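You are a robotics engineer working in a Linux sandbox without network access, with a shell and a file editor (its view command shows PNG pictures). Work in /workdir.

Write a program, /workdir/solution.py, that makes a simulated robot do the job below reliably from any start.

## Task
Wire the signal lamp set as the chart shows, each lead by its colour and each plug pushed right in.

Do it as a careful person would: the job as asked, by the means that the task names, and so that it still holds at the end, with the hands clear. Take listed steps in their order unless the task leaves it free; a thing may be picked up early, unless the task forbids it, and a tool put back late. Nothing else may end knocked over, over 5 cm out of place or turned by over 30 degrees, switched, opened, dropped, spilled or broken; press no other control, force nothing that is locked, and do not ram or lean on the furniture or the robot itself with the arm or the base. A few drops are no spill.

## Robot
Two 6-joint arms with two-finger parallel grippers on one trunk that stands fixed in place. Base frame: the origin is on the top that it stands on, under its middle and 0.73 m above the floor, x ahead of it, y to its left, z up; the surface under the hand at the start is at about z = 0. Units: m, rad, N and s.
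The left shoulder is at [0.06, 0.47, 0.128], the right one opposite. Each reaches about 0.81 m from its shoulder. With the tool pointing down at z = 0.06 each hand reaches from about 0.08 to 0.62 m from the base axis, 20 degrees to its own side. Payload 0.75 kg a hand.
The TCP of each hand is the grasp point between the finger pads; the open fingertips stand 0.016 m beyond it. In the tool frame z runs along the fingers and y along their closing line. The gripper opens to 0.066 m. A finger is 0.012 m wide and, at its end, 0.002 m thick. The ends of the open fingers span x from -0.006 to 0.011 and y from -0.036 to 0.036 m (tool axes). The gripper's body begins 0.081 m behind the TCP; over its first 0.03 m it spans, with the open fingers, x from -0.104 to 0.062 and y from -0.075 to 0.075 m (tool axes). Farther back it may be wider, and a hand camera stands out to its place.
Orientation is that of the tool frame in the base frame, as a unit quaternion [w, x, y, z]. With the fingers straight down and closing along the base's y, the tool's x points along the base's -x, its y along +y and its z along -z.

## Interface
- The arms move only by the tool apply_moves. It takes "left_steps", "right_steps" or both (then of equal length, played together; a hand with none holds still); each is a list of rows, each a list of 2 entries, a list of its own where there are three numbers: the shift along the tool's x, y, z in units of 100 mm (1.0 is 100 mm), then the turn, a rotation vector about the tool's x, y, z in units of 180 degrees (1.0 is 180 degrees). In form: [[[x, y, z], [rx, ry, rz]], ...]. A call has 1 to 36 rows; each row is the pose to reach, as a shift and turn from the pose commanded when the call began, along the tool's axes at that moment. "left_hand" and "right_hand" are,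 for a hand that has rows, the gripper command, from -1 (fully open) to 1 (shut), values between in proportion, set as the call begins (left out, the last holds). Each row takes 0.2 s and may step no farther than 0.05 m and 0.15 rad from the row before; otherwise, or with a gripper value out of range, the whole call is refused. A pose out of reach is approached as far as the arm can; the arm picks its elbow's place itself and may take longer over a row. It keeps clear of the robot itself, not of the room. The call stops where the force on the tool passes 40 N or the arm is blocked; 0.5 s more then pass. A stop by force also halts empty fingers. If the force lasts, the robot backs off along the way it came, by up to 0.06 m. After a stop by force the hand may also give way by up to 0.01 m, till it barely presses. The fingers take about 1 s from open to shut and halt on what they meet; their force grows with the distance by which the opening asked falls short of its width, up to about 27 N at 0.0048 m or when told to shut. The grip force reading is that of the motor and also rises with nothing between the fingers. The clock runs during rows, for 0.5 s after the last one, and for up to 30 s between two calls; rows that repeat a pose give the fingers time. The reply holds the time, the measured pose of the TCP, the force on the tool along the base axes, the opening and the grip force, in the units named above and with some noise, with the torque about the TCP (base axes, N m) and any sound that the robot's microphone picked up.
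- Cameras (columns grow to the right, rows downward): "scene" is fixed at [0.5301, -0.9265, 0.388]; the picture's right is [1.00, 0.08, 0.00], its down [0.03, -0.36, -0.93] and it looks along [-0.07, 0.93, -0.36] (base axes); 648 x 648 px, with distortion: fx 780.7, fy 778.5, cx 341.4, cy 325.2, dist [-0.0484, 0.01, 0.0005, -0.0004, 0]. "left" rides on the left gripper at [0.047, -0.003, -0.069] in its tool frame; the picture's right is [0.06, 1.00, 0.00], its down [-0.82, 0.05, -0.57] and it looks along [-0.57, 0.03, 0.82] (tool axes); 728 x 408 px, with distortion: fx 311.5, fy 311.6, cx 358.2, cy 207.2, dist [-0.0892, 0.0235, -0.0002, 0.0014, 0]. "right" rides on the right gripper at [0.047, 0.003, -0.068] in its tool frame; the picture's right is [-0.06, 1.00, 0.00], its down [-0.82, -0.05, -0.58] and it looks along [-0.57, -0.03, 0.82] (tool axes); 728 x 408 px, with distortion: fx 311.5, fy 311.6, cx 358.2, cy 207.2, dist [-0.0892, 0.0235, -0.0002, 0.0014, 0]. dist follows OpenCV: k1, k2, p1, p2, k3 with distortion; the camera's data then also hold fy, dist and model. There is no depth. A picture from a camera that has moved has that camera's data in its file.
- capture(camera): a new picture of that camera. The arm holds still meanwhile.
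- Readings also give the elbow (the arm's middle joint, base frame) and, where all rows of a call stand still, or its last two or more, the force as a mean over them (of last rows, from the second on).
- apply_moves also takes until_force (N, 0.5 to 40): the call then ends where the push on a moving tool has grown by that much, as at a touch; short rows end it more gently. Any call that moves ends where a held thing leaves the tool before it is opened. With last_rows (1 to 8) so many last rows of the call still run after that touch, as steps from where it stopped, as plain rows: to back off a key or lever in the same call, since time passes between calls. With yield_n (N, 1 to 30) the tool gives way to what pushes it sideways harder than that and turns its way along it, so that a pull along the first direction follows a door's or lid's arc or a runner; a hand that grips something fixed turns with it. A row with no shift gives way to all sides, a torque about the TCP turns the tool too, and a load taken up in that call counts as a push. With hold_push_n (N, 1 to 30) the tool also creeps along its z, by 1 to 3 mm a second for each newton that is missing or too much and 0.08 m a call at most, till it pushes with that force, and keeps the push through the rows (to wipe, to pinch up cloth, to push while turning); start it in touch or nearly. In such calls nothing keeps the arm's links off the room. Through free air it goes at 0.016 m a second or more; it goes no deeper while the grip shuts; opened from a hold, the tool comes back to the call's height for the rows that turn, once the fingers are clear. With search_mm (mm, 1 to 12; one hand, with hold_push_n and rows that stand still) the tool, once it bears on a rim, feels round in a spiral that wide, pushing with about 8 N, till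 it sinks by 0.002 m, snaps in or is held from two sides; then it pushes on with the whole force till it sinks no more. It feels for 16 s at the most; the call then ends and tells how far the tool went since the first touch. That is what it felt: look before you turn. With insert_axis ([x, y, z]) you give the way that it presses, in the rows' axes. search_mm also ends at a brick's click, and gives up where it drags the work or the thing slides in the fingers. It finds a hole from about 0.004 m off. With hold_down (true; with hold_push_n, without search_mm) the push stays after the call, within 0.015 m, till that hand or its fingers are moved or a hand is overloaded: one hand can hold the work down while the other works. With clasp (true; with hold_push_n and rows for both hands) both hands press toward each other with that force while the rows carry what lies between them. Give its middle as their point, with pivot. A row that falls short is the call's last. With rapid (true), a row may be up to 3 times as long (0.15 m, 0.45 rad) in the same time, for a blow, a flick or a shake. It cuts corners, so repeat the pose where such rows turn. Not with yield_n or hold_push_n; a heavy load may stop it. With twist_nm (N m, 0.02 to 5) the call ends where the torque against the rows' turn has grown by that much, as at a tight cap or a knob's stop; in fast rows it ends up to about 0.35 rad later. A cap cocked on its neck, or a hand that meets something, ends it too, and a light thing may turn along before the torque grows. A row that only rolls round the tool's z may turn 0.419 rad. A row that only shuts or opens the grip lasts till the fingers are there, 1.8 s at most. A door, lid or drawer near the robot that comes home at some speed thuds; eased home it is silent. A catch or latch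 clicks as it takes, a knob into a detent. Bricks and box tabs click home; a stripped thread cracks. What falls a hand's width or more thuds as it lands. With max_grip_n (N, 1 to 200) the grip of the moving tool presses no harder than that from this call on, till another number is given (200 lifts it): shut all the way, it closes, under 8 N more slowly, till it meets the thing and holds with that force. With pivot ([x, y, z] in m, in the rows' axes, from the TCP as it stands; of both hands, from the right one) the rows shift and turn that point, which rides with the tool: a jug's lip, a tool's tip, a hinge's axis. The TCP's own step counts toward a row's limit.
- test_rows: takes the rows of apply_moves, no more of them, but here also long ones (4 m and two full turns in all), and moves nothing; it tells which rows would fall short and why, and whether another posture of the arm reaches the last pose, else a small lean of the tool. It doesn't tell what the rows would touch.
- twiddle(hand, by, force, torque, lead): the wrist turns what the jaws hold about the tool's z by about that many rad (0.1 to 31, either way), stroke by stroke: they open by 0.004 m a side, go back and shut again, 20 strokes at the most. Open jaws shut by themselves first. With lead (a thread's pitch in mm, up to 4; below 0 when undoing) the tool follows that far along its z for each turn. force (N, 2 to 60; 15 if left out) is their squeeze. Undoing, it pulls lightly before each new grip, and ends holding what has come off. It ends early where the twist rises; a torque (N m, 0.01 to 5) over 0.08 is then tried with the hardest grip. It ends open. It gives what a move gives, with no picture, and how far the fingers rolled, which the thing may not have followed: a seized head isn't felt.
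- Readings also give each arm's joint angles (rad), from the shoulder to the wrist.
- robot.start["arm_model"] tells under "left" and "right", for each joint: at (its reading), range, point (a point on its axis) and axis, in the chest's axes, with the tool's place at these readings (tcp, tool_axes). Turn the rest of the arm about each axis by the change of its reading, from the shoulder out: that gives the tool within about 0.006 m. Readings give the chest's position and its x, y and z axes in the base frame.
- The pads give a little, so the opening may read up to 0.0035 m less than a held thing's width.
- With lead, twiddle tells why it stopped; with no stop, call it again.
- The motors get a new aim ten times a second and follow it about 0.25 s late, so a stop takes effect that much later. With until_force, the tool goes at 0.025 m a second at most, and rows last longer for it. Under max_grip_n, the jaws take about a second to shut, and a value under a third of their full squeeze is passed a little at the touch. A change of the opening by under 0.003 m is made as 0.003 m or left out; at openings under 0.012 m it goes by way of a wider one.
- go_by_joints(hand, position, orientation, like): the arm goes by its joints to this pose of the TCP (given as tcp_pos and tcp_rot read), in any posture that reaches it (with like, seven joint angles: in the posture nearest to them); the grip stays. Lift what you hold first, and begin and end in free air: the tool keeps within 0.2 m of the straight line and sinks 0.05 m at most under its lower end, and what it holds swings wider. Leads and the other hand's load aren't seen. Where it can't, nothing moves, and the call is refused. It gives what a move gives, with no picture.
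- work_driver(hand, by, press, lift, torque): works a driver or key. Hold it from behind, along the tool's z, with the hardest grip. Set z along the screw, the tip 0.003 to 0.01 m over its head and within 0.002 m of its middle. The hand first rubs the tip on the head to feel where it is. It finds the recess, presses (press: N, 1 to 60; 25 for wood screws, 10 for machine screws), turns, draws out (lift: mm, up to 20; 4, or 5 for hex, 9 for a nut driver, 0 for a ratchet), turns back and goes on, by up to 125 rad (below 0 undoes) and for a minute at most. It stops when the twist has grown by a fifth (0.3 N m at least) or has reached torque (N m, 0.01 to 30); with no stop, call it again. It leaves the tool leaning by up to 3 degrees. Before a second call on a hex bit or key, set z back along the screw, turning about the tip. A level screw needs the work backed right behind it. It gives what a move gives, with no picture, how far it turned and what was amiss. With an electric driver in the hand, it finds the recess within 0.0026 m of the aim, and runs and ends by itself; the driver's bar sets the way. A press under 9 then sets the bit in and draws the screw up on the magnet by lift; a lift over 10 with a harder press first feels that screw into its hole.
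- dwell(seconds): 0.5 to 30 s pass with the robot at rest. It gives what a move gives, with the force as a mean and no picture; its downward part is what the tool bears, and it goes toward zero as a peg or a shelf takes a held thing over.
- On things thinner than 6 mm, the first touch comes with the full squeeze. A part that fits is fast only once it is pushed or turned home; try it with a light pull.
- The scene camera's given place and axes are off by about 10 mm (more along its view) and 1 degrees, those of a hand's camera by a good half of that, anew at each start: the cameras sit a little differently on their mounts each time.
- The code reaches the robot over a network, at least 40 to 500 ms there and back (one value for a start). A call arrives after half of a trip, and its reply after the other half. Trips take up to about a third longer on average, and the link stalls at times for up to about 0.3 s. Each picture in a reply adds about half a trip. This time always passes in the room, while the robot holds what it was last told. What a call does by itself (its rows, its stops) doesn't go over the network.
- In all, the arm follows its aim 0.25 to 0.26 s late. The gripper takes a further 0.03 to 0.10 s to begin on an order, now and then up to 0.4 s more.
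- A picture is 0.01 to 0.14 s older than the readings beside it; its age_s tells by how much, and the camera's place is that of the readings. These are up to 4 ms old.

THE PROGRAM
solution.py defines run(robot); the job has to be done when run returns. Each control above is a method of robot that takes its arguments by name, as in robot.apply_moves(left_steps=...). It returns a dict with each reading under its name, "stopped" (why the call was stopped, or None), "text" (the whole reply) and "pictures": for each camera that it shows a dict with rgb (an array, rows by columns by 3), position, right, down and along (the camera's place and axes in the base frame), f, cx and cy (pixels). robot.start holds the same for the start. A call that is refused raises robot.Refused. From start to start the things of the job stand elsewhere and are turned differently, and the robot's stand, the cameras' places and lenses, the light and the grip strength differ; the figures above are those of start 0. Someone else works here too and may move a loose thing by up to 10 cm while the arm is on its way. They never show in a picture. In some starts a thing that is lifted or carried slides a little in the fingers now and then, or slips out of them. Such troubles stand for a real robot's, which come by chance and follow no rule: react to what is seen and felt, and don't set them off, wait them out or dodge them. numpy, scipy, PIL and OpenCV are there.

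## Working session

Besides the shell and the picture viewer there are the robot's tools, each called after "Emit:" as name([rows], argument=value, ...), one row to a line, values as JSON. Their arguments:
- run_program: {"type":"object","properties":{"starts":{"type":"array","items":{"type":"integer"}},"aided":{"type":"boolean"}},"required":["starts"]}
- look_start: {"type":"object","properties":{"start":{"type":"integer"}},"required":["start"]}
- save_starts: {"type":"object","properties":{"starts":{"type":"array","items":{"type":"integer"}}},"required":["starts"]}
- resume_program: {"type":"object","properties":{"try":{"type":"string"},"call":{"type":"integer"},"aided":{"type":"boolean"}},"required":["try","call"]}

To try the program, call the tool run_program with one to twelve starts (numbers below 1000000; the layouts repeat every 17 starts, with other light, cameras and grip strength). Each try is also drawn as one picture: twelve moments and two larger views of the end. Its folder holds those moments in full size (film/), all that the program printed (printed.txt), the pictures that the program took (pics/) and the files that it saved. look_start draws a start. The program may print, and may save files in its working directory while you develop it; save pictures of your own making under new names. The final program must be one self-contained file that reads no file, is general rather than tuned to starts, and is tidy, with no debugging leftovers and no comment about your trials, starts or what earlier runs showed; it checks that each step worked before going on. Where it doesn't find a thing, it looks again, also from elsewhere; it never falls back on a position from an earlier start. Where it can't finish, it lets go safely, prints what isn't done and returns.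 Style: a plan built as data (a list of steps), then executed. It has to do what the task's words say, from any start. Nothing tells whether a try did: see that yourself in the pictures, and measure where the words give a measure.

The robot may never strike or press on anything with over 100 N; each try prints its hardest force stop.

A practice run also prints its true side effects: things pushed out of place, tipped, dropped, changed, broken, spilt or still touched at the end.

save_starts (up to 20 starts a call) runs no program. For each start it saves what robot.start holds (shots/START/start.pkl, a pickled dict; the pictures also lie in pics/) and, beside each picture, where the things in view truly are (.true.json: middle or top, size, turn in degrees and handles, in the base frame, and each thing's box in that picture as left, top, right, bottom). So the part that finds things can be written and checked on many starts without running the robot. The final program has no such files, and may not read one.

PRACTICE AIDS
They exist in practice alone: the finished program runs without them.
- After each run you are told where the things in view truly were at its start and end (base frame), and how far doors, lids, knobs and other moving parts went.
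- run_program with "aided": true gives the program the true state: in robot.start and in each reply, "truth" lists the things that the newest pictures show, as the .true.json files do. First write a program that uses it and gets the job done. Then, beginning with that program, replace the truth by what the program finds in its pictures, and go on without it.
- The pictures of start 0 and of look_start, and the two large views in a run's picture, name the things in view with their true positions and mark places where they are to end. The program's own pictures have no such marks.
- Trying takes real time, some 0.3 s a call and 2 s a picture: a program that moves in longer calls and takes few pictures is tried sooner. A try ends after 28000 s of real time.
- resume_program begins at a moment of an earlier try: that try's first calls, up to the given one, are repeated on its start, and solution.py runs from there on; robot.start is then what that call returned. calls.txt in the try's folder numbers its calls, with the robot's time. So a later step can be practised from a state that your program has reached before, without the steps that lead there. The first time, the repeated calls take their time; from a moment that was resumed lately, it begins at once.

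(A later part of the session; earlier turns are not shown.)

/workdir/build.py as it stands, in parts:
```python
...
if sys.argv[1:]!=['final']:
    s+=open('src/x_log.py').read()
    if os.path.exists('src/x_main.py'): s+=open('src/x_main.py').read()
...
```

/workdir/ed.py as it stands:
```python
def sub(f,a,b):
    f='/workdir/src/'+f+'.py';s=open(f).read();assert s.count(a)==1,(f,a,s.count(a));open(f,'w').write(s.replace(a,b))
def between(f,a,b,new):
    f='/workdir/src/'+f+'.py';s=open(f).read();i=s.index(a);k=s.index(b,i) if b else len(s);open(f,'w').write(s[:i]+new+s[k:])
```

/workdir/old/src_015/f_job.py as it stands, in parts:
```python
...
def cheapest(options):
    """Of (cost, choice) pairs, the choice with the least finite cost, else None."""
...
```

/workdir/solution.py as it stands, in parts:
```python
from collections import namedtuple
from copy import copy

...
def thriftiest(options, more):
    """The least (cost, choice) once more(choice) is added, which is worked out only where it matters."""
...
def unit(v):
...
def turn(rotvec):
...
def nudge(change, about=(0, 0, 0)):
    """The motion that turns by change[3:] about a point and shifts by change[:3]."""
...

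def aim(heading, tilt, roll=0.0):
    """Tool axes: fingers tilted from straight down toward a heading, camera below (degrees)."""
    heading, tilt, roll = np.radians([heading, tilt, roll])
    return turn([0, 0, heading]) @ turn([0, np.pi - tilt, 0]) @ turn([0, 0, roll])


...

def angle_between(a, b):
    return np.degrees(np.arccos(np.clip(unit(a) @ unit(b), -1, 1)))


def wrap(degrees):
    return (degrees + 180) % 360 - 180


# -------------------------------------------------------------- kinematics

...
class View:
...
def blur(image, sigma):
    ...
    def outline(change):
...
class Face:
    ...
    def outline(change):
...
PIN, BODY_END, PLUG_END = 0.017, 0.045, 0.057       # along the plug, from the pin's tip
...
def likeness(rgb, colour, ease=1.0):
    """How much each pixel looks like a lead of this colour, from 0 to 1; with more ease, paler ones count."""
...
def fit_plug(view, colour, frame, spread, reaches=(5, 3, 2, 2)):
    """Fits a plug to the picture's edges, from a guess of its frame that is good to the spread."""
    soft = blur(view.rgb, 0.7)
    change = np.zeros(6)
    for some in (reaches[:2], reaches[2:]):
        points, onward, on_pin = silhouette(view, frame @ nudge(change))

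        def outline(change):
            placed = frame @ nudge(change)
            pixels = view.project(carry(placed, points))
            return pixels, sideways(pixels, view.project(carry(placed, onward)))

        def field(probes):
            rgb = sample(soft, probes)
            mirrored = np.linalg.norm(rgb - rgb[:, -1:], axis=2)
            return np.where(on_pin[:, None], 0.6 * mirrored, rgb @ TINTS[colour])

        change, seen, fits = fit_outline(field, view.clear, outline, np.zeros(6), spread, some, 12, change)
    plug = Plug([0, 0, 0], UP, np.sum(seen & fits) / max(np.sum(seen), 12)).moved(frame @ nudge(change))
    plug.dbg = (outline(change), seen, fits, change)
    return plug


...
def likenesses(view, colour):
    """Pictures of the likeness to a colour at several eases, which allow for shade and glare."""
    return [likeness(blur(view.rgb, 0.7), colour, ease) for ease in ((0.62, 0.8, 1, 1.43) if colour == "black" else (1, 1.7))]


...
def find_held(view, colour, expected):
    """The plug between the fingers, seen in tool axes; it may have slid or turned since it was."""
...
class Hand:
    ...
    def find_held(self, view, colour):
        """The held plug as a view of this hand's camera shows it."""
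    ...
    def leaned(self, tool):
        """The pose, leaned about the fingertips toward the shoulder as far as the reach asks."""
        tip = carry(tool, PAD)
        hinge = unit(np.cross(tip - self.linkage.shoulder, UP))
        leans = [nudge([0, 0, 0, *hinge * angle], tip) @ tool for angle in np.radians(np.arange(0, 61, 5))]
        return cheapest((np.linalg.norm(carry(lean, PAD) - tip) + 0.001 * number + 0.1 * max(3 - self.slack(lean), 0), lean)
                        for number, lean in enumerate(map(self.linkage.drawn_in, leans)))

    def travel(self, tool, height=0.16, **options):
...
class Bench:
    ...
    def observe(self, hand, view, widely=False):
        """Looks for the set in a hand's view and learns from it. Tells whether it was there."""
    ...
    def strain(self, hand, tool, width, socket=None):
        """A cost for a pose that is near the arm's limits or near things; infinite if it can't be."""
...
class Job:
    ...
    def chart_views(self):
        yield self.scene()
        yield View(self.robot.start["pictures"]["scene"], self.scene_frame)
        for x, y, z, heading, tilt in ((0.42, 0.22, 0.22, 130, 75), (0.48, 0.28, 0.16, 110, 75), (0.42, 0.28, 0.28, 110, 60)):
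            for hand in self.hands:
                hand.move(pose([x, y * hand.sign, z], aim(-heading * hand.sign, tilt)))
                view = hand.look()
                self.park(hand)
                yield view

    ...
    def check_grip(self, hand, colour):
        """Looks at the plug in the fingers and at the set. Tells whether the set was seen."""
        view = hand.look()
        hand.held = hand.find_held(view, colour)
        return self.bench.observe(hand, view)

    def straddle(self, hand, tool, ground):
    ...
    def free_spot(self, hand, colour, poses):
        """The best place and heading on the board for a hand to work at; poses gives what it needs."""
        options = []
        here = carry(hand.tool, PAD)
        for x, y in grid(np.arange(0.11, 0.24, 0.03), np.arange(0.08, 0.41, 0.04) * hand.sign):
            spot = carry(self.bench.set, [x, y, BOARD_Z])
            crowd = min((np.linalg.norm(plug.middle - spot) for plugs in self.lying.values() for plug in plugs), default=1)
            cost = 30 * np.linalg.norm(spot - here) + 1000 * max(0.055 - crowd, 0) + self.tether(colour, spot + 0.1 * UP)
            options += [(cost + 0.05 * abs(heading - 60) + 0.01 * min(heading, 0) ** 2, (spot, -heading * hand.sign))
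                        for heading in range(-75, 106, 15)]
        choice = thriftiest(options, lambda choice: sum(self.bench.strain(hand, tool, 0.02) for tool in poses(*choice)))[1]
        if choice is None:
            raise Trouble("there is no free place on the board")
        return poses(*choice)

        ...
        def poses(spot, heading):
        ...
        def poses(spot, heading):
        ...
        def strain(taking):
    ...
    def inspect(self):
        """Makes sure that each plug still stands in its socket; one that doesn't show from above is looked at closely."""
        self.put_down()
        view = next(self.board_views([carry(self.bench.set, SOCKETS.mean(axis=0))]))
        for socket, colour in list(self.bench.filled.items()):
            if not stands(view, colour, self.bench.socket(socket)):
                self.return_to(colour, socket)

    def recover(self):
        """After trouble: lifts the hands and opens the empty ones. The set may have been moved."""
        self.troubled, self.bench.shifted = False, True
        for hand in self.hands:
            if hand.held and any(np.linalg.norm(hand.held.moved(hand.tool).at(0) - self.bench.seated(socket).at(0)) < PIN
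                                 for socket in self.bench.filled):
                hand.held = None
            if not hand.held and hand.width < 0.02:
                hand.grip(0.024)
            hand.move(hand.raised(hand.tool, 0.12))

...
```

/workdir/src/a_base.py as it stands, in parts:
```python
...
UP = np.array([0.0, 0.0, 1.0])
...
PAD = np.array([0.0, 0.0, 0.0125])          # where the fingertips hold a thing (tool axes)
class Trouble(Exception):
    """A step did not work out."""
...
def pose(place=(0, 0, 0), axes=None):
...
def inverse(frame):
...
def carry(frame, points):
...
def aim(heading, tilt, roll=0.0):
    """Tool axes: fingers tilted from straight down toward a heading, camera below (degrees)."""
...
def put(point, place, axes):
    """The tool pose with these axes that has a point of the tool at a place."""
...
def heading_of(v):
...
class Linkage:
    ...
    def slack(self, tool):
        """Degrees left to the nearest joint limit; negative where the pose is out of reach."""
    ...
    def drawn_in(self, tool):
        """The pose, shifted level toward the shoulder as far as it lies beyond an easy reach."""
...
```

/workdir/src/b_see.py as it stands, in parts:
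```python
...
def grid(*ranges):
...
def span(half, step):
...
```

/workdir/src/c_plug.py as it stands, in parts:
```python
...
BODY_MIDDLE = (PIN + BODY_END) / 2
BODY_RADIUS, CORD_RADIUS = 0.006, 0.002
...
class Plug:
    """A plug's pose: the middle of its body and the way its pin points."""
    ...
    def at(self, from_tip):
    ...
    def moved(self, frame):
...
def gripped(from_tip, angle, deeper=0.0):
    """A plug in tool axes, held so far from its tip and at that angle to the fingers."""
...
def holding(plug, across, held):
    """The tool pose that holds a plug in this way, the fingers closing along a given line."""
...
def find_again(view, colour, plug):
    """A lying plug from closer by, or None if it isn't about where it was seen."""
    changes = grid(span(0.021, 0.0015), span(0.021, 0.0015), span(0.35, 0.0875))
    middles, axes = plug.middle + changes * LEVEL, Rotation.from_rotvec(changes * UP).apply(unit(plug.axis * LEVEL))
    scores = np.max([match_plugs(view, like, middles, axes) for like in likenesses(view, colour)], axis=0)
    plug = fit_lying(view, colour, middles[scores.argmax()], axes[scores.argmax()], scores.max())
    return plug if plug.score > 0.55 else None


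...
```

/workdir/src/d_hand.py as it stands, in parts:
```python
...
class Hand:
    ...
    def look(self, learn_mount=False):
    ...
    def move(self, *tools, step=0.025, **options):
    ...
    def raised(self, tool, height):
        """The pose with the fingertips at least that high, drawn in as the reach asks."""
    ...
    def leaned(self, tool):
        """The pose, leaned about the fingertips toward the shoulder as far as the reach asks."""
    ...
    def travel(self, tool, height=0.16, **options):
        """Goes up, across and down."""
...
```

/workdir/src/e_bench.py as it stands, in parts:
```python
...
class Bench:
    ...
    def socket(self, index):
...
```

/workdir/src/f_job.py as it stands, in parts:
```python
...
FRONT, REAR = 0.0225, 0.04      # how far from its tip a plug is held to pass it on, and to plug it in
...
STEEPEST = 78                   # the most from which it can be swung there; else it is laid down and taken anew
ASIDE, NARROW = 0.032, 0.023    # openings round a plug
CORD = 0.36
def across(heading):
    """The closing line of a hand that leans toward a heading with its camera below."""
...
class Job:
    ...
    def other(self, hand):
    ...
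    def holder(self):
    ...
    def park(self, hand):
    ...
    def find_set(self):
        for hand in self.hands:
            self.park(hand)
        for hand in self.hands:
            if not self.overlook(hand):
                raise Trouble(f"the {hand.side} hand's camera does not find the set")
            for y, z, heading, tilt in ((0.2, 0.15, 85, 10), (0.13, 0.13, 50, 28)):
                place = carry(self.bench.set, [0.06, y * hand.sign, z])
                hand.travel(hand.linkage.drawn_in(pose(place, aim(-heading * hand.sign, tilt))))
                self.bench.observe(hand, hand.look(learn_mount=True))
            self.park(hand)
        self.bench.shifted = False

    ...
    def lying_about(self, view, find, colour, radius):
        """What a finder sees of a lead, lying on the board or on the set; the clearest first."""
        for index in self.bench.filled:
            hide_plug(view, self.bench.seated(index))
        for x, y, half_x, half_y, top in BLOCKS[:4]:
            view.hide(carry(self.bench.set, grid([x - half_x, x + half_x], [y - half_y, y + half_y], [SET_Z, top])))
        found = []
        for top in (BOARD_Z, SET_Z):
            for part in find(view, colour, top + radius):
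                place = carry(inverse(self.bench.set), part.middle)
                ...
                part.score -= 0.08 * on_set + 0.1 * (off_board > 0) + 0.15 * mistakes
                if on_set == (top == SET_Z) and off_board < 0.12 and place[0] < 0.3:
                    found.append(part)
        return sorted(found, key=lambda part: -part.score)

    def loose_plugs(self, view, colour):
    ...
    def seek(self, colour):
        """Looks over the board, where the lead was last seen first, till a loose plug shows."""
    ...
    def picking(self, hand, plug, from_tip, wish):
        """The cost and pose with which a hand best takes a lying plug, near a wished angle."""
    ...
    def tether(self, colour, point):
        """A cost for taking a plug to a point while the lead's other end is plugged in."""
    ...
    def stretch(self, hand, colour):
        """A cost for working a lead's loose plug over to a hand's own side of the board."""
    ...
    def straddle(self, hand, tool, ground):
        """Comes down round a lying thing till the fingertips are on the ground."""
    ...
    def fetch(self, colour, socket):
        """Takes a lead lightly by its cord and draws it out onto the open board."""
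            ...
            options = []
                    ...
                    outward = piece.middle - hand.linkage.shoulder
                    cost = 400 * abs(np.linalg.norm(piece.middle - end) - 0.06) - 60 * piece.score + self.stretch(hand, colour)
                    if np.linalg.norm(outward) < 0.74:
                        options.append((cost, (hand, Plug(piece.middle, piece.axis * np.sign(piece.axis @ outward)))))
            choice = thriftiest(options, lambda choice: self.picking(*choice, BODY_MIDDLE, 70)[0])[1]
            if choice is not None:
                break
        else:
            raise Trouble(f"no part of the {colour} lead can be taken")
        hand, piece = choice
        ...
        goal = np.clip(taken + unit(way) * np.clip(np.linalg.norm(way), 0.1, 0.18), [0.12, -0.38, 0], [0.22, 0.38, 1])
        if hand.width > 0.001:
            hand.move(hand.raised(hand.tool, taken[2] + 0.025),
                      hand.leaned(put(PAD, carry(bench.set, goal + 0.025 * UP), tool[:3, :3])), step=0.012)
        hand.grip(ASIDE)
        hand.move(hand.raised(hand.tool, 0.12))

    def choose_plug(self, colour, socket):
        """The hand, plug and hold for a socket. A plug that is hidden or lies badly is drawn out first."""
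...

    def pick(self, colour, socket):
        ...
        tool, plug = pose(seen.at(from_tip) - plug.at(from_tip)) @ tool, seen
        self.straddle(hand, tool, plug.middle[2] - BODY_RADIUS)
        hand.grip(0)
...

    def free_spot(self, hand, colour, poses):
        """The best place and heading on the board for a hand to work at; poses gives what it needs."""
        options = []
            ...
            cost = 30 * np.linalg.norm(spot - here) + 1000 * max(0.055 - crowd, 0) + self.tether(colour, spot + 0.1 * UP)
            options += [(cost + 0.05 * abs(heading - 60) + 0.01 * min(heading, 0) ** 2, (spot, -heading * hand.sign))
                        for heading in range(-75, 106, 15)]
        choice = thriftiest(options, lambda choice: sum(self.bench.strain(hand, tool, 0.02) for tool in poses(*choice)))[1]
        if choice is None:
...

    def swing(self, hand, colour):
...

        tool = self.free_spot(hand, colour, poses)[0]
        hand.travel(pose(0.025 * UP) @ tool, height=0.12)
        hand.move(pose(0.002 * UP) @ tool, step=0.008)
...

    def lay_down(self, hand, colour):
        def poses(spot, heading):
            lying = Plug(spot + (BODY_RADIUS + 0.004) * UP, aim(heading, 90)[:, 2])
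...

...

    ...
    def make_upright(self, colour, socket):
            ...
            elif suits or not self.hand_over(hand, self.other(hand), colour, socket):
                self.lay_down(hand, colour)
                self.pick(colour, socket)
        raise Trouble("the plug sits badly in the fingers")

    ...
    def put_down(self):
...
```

```bash
cd /workdir && cat > /tmp/e.py <<'E'
import sys;sys.path.insert(0,'/workdir')
from ed import *
sub('c_plug','''    """A lying plug from closer by, or None if it isn't about where it was seen."""
    changes = grid(span(0.021, 0.0015), span(0.021, 0.0015), span(0.35, 0.0875))
''','''    """A lying plug from closer by, either way round, or None if it isn't about where it was seen."""
    turns = span(0.35, 0.0875)
    changes = grid(span(0.021, 0.0015), span(0.021, 0.0015), np.r_[turns, turns + np.pi])
''')
sub('f_job','off_board < 0.12 and place[0] < 0.3:','off_board < 0.12 and -0.05 < place[0] < 0.3:')
sub('f_job','''                for hand in self.hands:
                    outward = piece.middle - hand.linkage.shoulder
                    cost = 400 * abs(np.linalg.norm(piece.middle - end) - 0.06) - 60 * piece.score + self.stretch(hand, colour)
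                    if np.linalg.norm(outward) < 0.74:
                        options.append((cost, (hand, Plug(piece.middle, piece.axis * np.sign(piece.axis @ outward)))))
''','''                cost = 400 * abs(np.linalg.norm(piece.middle - end) - 0.06) - 60 * piece.score
                free = all(np.linalg.norm(piece.middle - bench.socket(index)) > 0.045 for index in bench.filled)
                for hand in self.hands:
                    outward = piece.middle - hand.linkage.shoulder
                    if free and np.linalg.norm(outward) < 0.74:
                        options.append((cost + self.stretch(hand, colour),
                                        (hand, Plug(piece.middle, piece.axis * np.sign(piece.axis @ outward)))))
''')
sub('f_job','''        if hand.width > 0.001:
            hand.move(hand.raised(hand.tool, taken[2] + 0.025),
                      hand.leaned(put(PAD, carry(bench.set, goal + 0.025 * UP), tool[:3, :3])), step=0.012)
''','''        slack = [place for place in carry(bench.set, np.linspace(taken, goal, 8)) if self.tether(colour, place) < 1]
        if slack and 0.001 < hand.width < 0.006:
            bench.shifted = True
            hand.move(hand.raised(hand.tool, taken[2] + 0.025),
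                      hand.leaned(put(PAD, slack[-1] + 0.025 * UP, tool[:3, :3])), step=0.012)
''')
s=open('src/f_job.py').read()
a=s.index('    def choose_plug(');b=s.index('        self.straddle(hand, tool, plug.middle[2] - BODY_RADIUS)')
s=s[:a]+'''    def best_pick(self, colour, socket, most):
        """The hand, loose plug, hold and pose that serve a socket best, or None if all cost more than so much."""
        options = []
        for hand in self.hands:
            suits = self.suits(hand, socket)
            from_tip, wish, extra = (REAR, 55, 0) if suits else (FRONT, 80, 25)
            for plug in self.lying[colour]:
                cost, tool = self.picking(hand, plug, from_tip, wish)
                if cost < most and suits and plug.moved(inverse(tool)).angle > STEEPEST:
                    cost += self.stretch(hand, colour)
                if cost < most:
                    nearness = 300 * np.linalg.norm(plug.middle - self.bench.socket(socket))
                    options.append((cost + extra + nearness, (hand, plug, from_tip, tool)))
        return cheapest(options)

    def choose_plug(self, colour, socket):
        """Seeks a plug for a socket. One that is hidden or lies badly is drawn out first."""
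        for most in (50, 70, 100, 200):
            self.seek(colour)
            choice = self.best_pick(colour, socket, most)
            if choice:
                return choice
            self.fetch(colour, socket)
        raise Trouble(f"no hand can take the {colour} plug")

    def come_over(self, colour, socket):
        """Brings a hand over a loose plug. Where a close look shows it lying otherwise, the choice is made anew."""
        choice = self.choose_plug(colour, socket)
        for _ in range(3):
            hand, plug, from_tip, tool = choice
            self.park(self.other(hand))
            hand.travel(hand.linkage.drawn_in(pose(0.02 * UP) @ tool @ pose([0, 0, -0.04])), width=ASIDE)
            view = hand.look()
            seen = find_again(view, colour, plug)
            if seen and seen.axis @ plug.axis > 0:
                self.lying[colour].remove(plug)
                return hand, seen, from_tip, pose(seen.at(from_tip) - plug.at(from_tip)) @ tool
            self.lying[colour] = [seen] if seen else self.loose_plugs(view, colour)
            choice = self.best_pick(colour, socket, 100)
            if not choice:
                break
        self.mistaken.append(plug.middle)
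        raise Trouble(f"the {colour} plug is not where it was seen")

    def pick(self, colour, socket):
        if self.carried != colour:
            self.put_down()
        if self.holder() or socket in self.bench.filled:
            return
        self.carried = colour
        hand, plug, from_tip, tool = self.come_over(colour, socket)
'''+s[b:]
open('src/f_job.py','w').write(s)
sub('f_job','''    def free_spot(self, hand, colour, poses):
        """The best place and heading on the board for a hand to work at; poses gives what it needs."""''','''    def free_spot(self, hand, colour, poses, wish):
        """The poses that a hand needs, at the best place on the board and near a wished heading."""''')
sub('f_job','''            options += [(cost + 0.05 * abs(heading - 60) + 0.01 * min(heading, 0) ** 2, (spot, -heading * hand.sign))
                        for heading in range(-75, 106, 15)]
''','''            options += [(cost + 0.05 * abs(heading - wish) + 0.01 * max(abs(heading - wish) - 60, 0) ** 2, (spot, heading))
                        for heading in span(105, 15)]
''')
sub('f_job','''        tool = self.free_spot(hand, colour, poses)[0]
        hand.travel(pose(0.025 * UP) @ tool, height=0.12)''','''        tool = self.free_spot(hand, colour, poses, INWARD * hand.sign)[0]
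        hand.travel(pose(0.025 * UP) @ tool, height=0.12)''')
sub('f_job','''    def lay_down(self, hand, colour):
''','''    def lay_down(self, hand, colour, turned=False):
        """Lays the held plug on the board, pointing about as it does or turned to suit this hand."""
''')
sub('f_job','''        tool = self.free_spot(hand, colour, poses)[0]
        lowest''','''        wish = INWARD * hand.sign if turned else heading_of(np.cross(hand.tool[:3, 1], UP) * -1)
        tool = self.free_spot(hand, colour, poses, wish)[0]
        lowest''')
sub('f_job','heading_of(np.cross(hand.tool[:3, 1], UP) * -1)','heading_of(np.cross(UP, hand.tool[:3, 1]))')
sub('f_job','''                self.lay_down(hand, colour)
''','''                self.lay_down(hand, colour, turned=suits)
''')
sub('f_job','''ASIDE, NARROW =''','''INWARD = -60                    # the heading of a plug that the left hand takes and swings best; the right one's is mirrored
ASIDE, NARROW =''')
E
python /tmp/e.py; cat > /tmp/t.py <<'E'
import sys;sys.path.insert(0,'/workdir')
from dev import *
for h in (-60,20,100):
    lying=Plug([.5,0,0],aim(h,90)[:,2]);t=holding(lying,-across(h),gripped(BODY_MIDDLE,70))
    print(h,heading_of(np.cross(UP,t[:3,1])),t[:3,2])
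    axis = aim(h,4)[:, 2];t=holding(Plug([.5,0,0],axis),across(h),gripped(REAR,30));print('  upright',heading_of(np.cross(UP,t[:3,1])),t[:3,2])
E
python /tmp/t.py
```

```text
-60 -59.99999999999999 [ 0.171  -0.2962 -0.9397]
  upright 120.00000000000001 [ 0.2796 -0.4843 -0.829 ]
20 19.999999999999996 [ 0.3214  0.117  -0.9397]
  upright -160.0 [ 0.5255  0.1913 -0.829 ]
100 100.0 [-0.0594  0.3368 -0.9397]
  upright -80.00000000000001 [-0.0971  0.5507 -0.829 ]
```

```bash
cd /workdir && cat > /tmp/e.py <<'E'
import sys;sys.path.insert(0,'/workdir')
from ed import *
sub('f_job','''    def lay_down(self, hand, colour, turned=False):
        """Lays the held plug on the board, pointing about as it does or turned to suit this hand."""''','''    def lay_down(self, hand, colour, turned=True):
        """Lays the held plug on the board, turned to suit this hand or pointing about as it does."""''')
sub('c_plug','''    plug = Plug([0, 0, 0], UP, np.sum(seen & fits) / max(np.sum(seen), 12)).moved(frame @ nudge(change))
    plug.dbg = (outline(change), seen, fits, change)
    return plug
''','''    return Plug([0, 0, 0], UP, np.sum(seen & fits) / max(np.sum(seen), 12)).moved(frame @ nudge(change))
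''')
sub('f_job','''        """Looks at the plug in the fingers and at the set. Tells whether the set was seen."""
        view = hand.look()
        hand.held = hand.find_held(view, colour)
        return self.bench.observe(hand, view)
''','''        """Looks at the plug in the fingers and at the set."""
        view = hand.look()
        hand.held = hand.find_held(view, colour)
        self.bench.observe(hand, view)
''')
sub('a_base','''from collections import namedtuple
''','''"""Wires the signal lamp set as its chart shows.

The hands' cameras find the set, which also serves to put the arms' readings right, and the chart gives
each socket's colour. From that a plan is built. Each plug is picked up, made upright in the fingers
(by a swing about its pin, or by passing it to the other hand), guided into its socket by sight and
pushed till it snaps. At the end all plugs are looked at again and the hands are taken away.
"""
from collections import namedtuple
''')
E
python /tmp/e.py; python build.py final; python - <<'E'
import re,ast
s=open('/workdir/solution.py').read()
names=set(re.findall(r'^\s*(?:def|class) (\w+)',s,re.M))|set(re.findall(r'\b[A-Z][A-Z_]{2,}\b',s))
print([n for n in names if len(re.findall(r'\b'+n+r'\b',s))<2])
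print([(i+1,len(l)) for i,l in enumerate(s.split('\n')) if len(l)>120])
E
python build.py
```

```text
['MORPH_ELLIPSE', 'run', 'angle_between', 'wrap', 'INTER_LINEAR', 'MORPH_TOPHAT', 'MORPH_OPEN']
[(668, 126), (916, 124), (1099, 125), (1207, 126), (1435, 123), (1436, 121), (1437, 123), (1439, 123), (1723, 122), (1734, 121)]
```

```bash
cd /workdir && cat > /tmp/e.py <<'E'
import sys;sys.path.insert(0,'/workdir')
from ed import *
H='''def angle_between(a, b):
    return np.degrees(np.arccos(np.clip(unit(a) @ unit(b), -1, 1)))


def wrap(degrees):
    return (degrees + 180) % 360 - 180


'''
sub('a_base',H,'')
s=open('src/x_log.py').read();open('src/x_log.py','w').write('\n\n'+H+s)
open('dev.py','a').write(H)
sub('a_base','''def aim(heading, tilt, roll=0.0):''','def aim(heading, tilt):')
sub('a_base','''    heading, tilt, roll = np.radians([heading, tilt, roll])
    return turn([0, 0, heading]) @ turn([0, np.pi - tilt, 0]) @ turn([0, 0, roll])
''','''    return turn(np.radians(heading) * UP) @ turn([0, np.radians(180 - tilt), 0])
''')
sub('c_plug','''    return [likeness(blur(view.rgb, 0.7), colour, ease) for ease in ((0.62, 0.8, 1, 1.43) if colour == "black" else (1, 1.7))]
''','''    eases = (0.62, 0.8, 1, 1.43) if colour == "black" else (1, 1.7)
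    return [likeness(blur(view.rgb, 0.7), colour, ease) for ease in eases]
''')
sub('d_hand','''        leans = [nudge([0, 0, 0, *hinge * angle], tip) @ tool for angle in np.radians(np.arange(0, 61, 5))]
        return cheapest((np.linalg.norm(carry(lean, PAD) - tip) + 0.001 * number + 0.1 * max(3 - self.slack(lean), 0), lean)
                        for number, lean in enumerate(map(self.linkage.drawn_in, leans)))
''','''        options = []
        for angle in range(0, 61, 5):
            lean = self.linkage.drawn_in(nudge([0, 0, 0, *hinge * np.radians(angle)], tip) @ tool)
            missed = np.linalg.norm(carry(lean, PAD) - tip)
            options.append((missed + 0.0002 * angle + 0.1 * max(3 - self.slack(lean), 0), lean))
        return cheapest(options)
''')
sub('f_job',"# the heading of a plug that the left hand takes and swings best; the right one's is mirrored","# the heading at which the left hand works best; the right one's is mirrored")
sub('f_job','''        for x, y, z, heading, tilt in ((0.42, 0.22, 0.22, 130, 75), (0.48, 0.28, 0.16, 110, 75), (0.42, 0.28, 0.28, 110, 60)):
''','''        for x, y, z, heading, tilt in ((0.42, 0.22, 0.22, 130, 75), (0.48, 0.28, 0.16, 110, 75),
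                                       (0.42, 0.28, 0.28, 110, 60)):
''')
sub('f_job','''        here = carry(hand.tool, PAD)
''','''        here, loose = carry(hand.tool, PAD), sum(self.lying.values(), [])
''')
sub('f_job','''            crowd = min((np.linalg.norm(plug.middle - spot) for plugs in self.lying.values() for plug in plugs), default=1)
            cost = 30 * np.linalg.norm(spot - here) + 1000 * max(0.055 - crowd, 0) + self.tether(colour, spot + 0.1 * UP)
            options += [(cost + 0.05 * abs(heading - wish) + 0.01 * max(abs(heading - wish) - 60, 0) ** 2, (spot, heading))
                        for heading in span(105, 15)]
        choice = thriftiest(options, lambda choice: sum(self.bench.strain(hand, tool, 0.02) for tool in poses(*choice)))[1]
''','''            crowd = 0.055 - min([0.055] + [np.linalg.norm(plug.middle - spot) for plug in loose])
            cost = 30 * np.linalg.norm(spot - here) + 1000 * crowd + self.tether(colour, spot + 0.1 * UP)
            for heading in span(105, 15):
                off = abs(heading - wish)
                options.append((cost + 0.05 * off + 0.01 * max(off - 60, 0) ** 2, (spot, heading)))
        choice = thriftiest(options, lambda each: sum(self.bench.strain(hand, tool, 0.02) for tool in poses(*each)))[1]
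''')
sub('f_job','''        """Makes sure that each plug still stands in its socket; one that doesn't show from above is looked at closely."""''','''        """Makes sure that each plug still stands; one that doesn't show from above is looked at closely."""''')
sub('f_job','''            if hand.held and any(np.linalg.norm(hand.held.moved(hand.tool).at(0) - self.bench.seated(socket).at(0)) < PIN
                                 for socket in self.bench.filled):
                hand.held = None
''','''            if hand.held and any(np.linalg.norm(hand.held.moved(hand.tool).at(0) - tip) < PIN for tip in seated):
                hand.held = None
''')
sub('f_job','''        self.troubled, self.bench.shifted = False, True
''','''        self.troubled, self.bench.shifted = False, True
        seated = [self.bench.seated(socket).at(0) for socket in self.bench.filled]
''')
E
python /tmp/e.py; python build.py final; awk 'length>120{print FILENAME": "FNR}' solution.py; python -m pyflakes solution.py 2>&1 | head; python build.py; cp -r src snap/src034
```

```text
python3.13: No module named pyflakes
```

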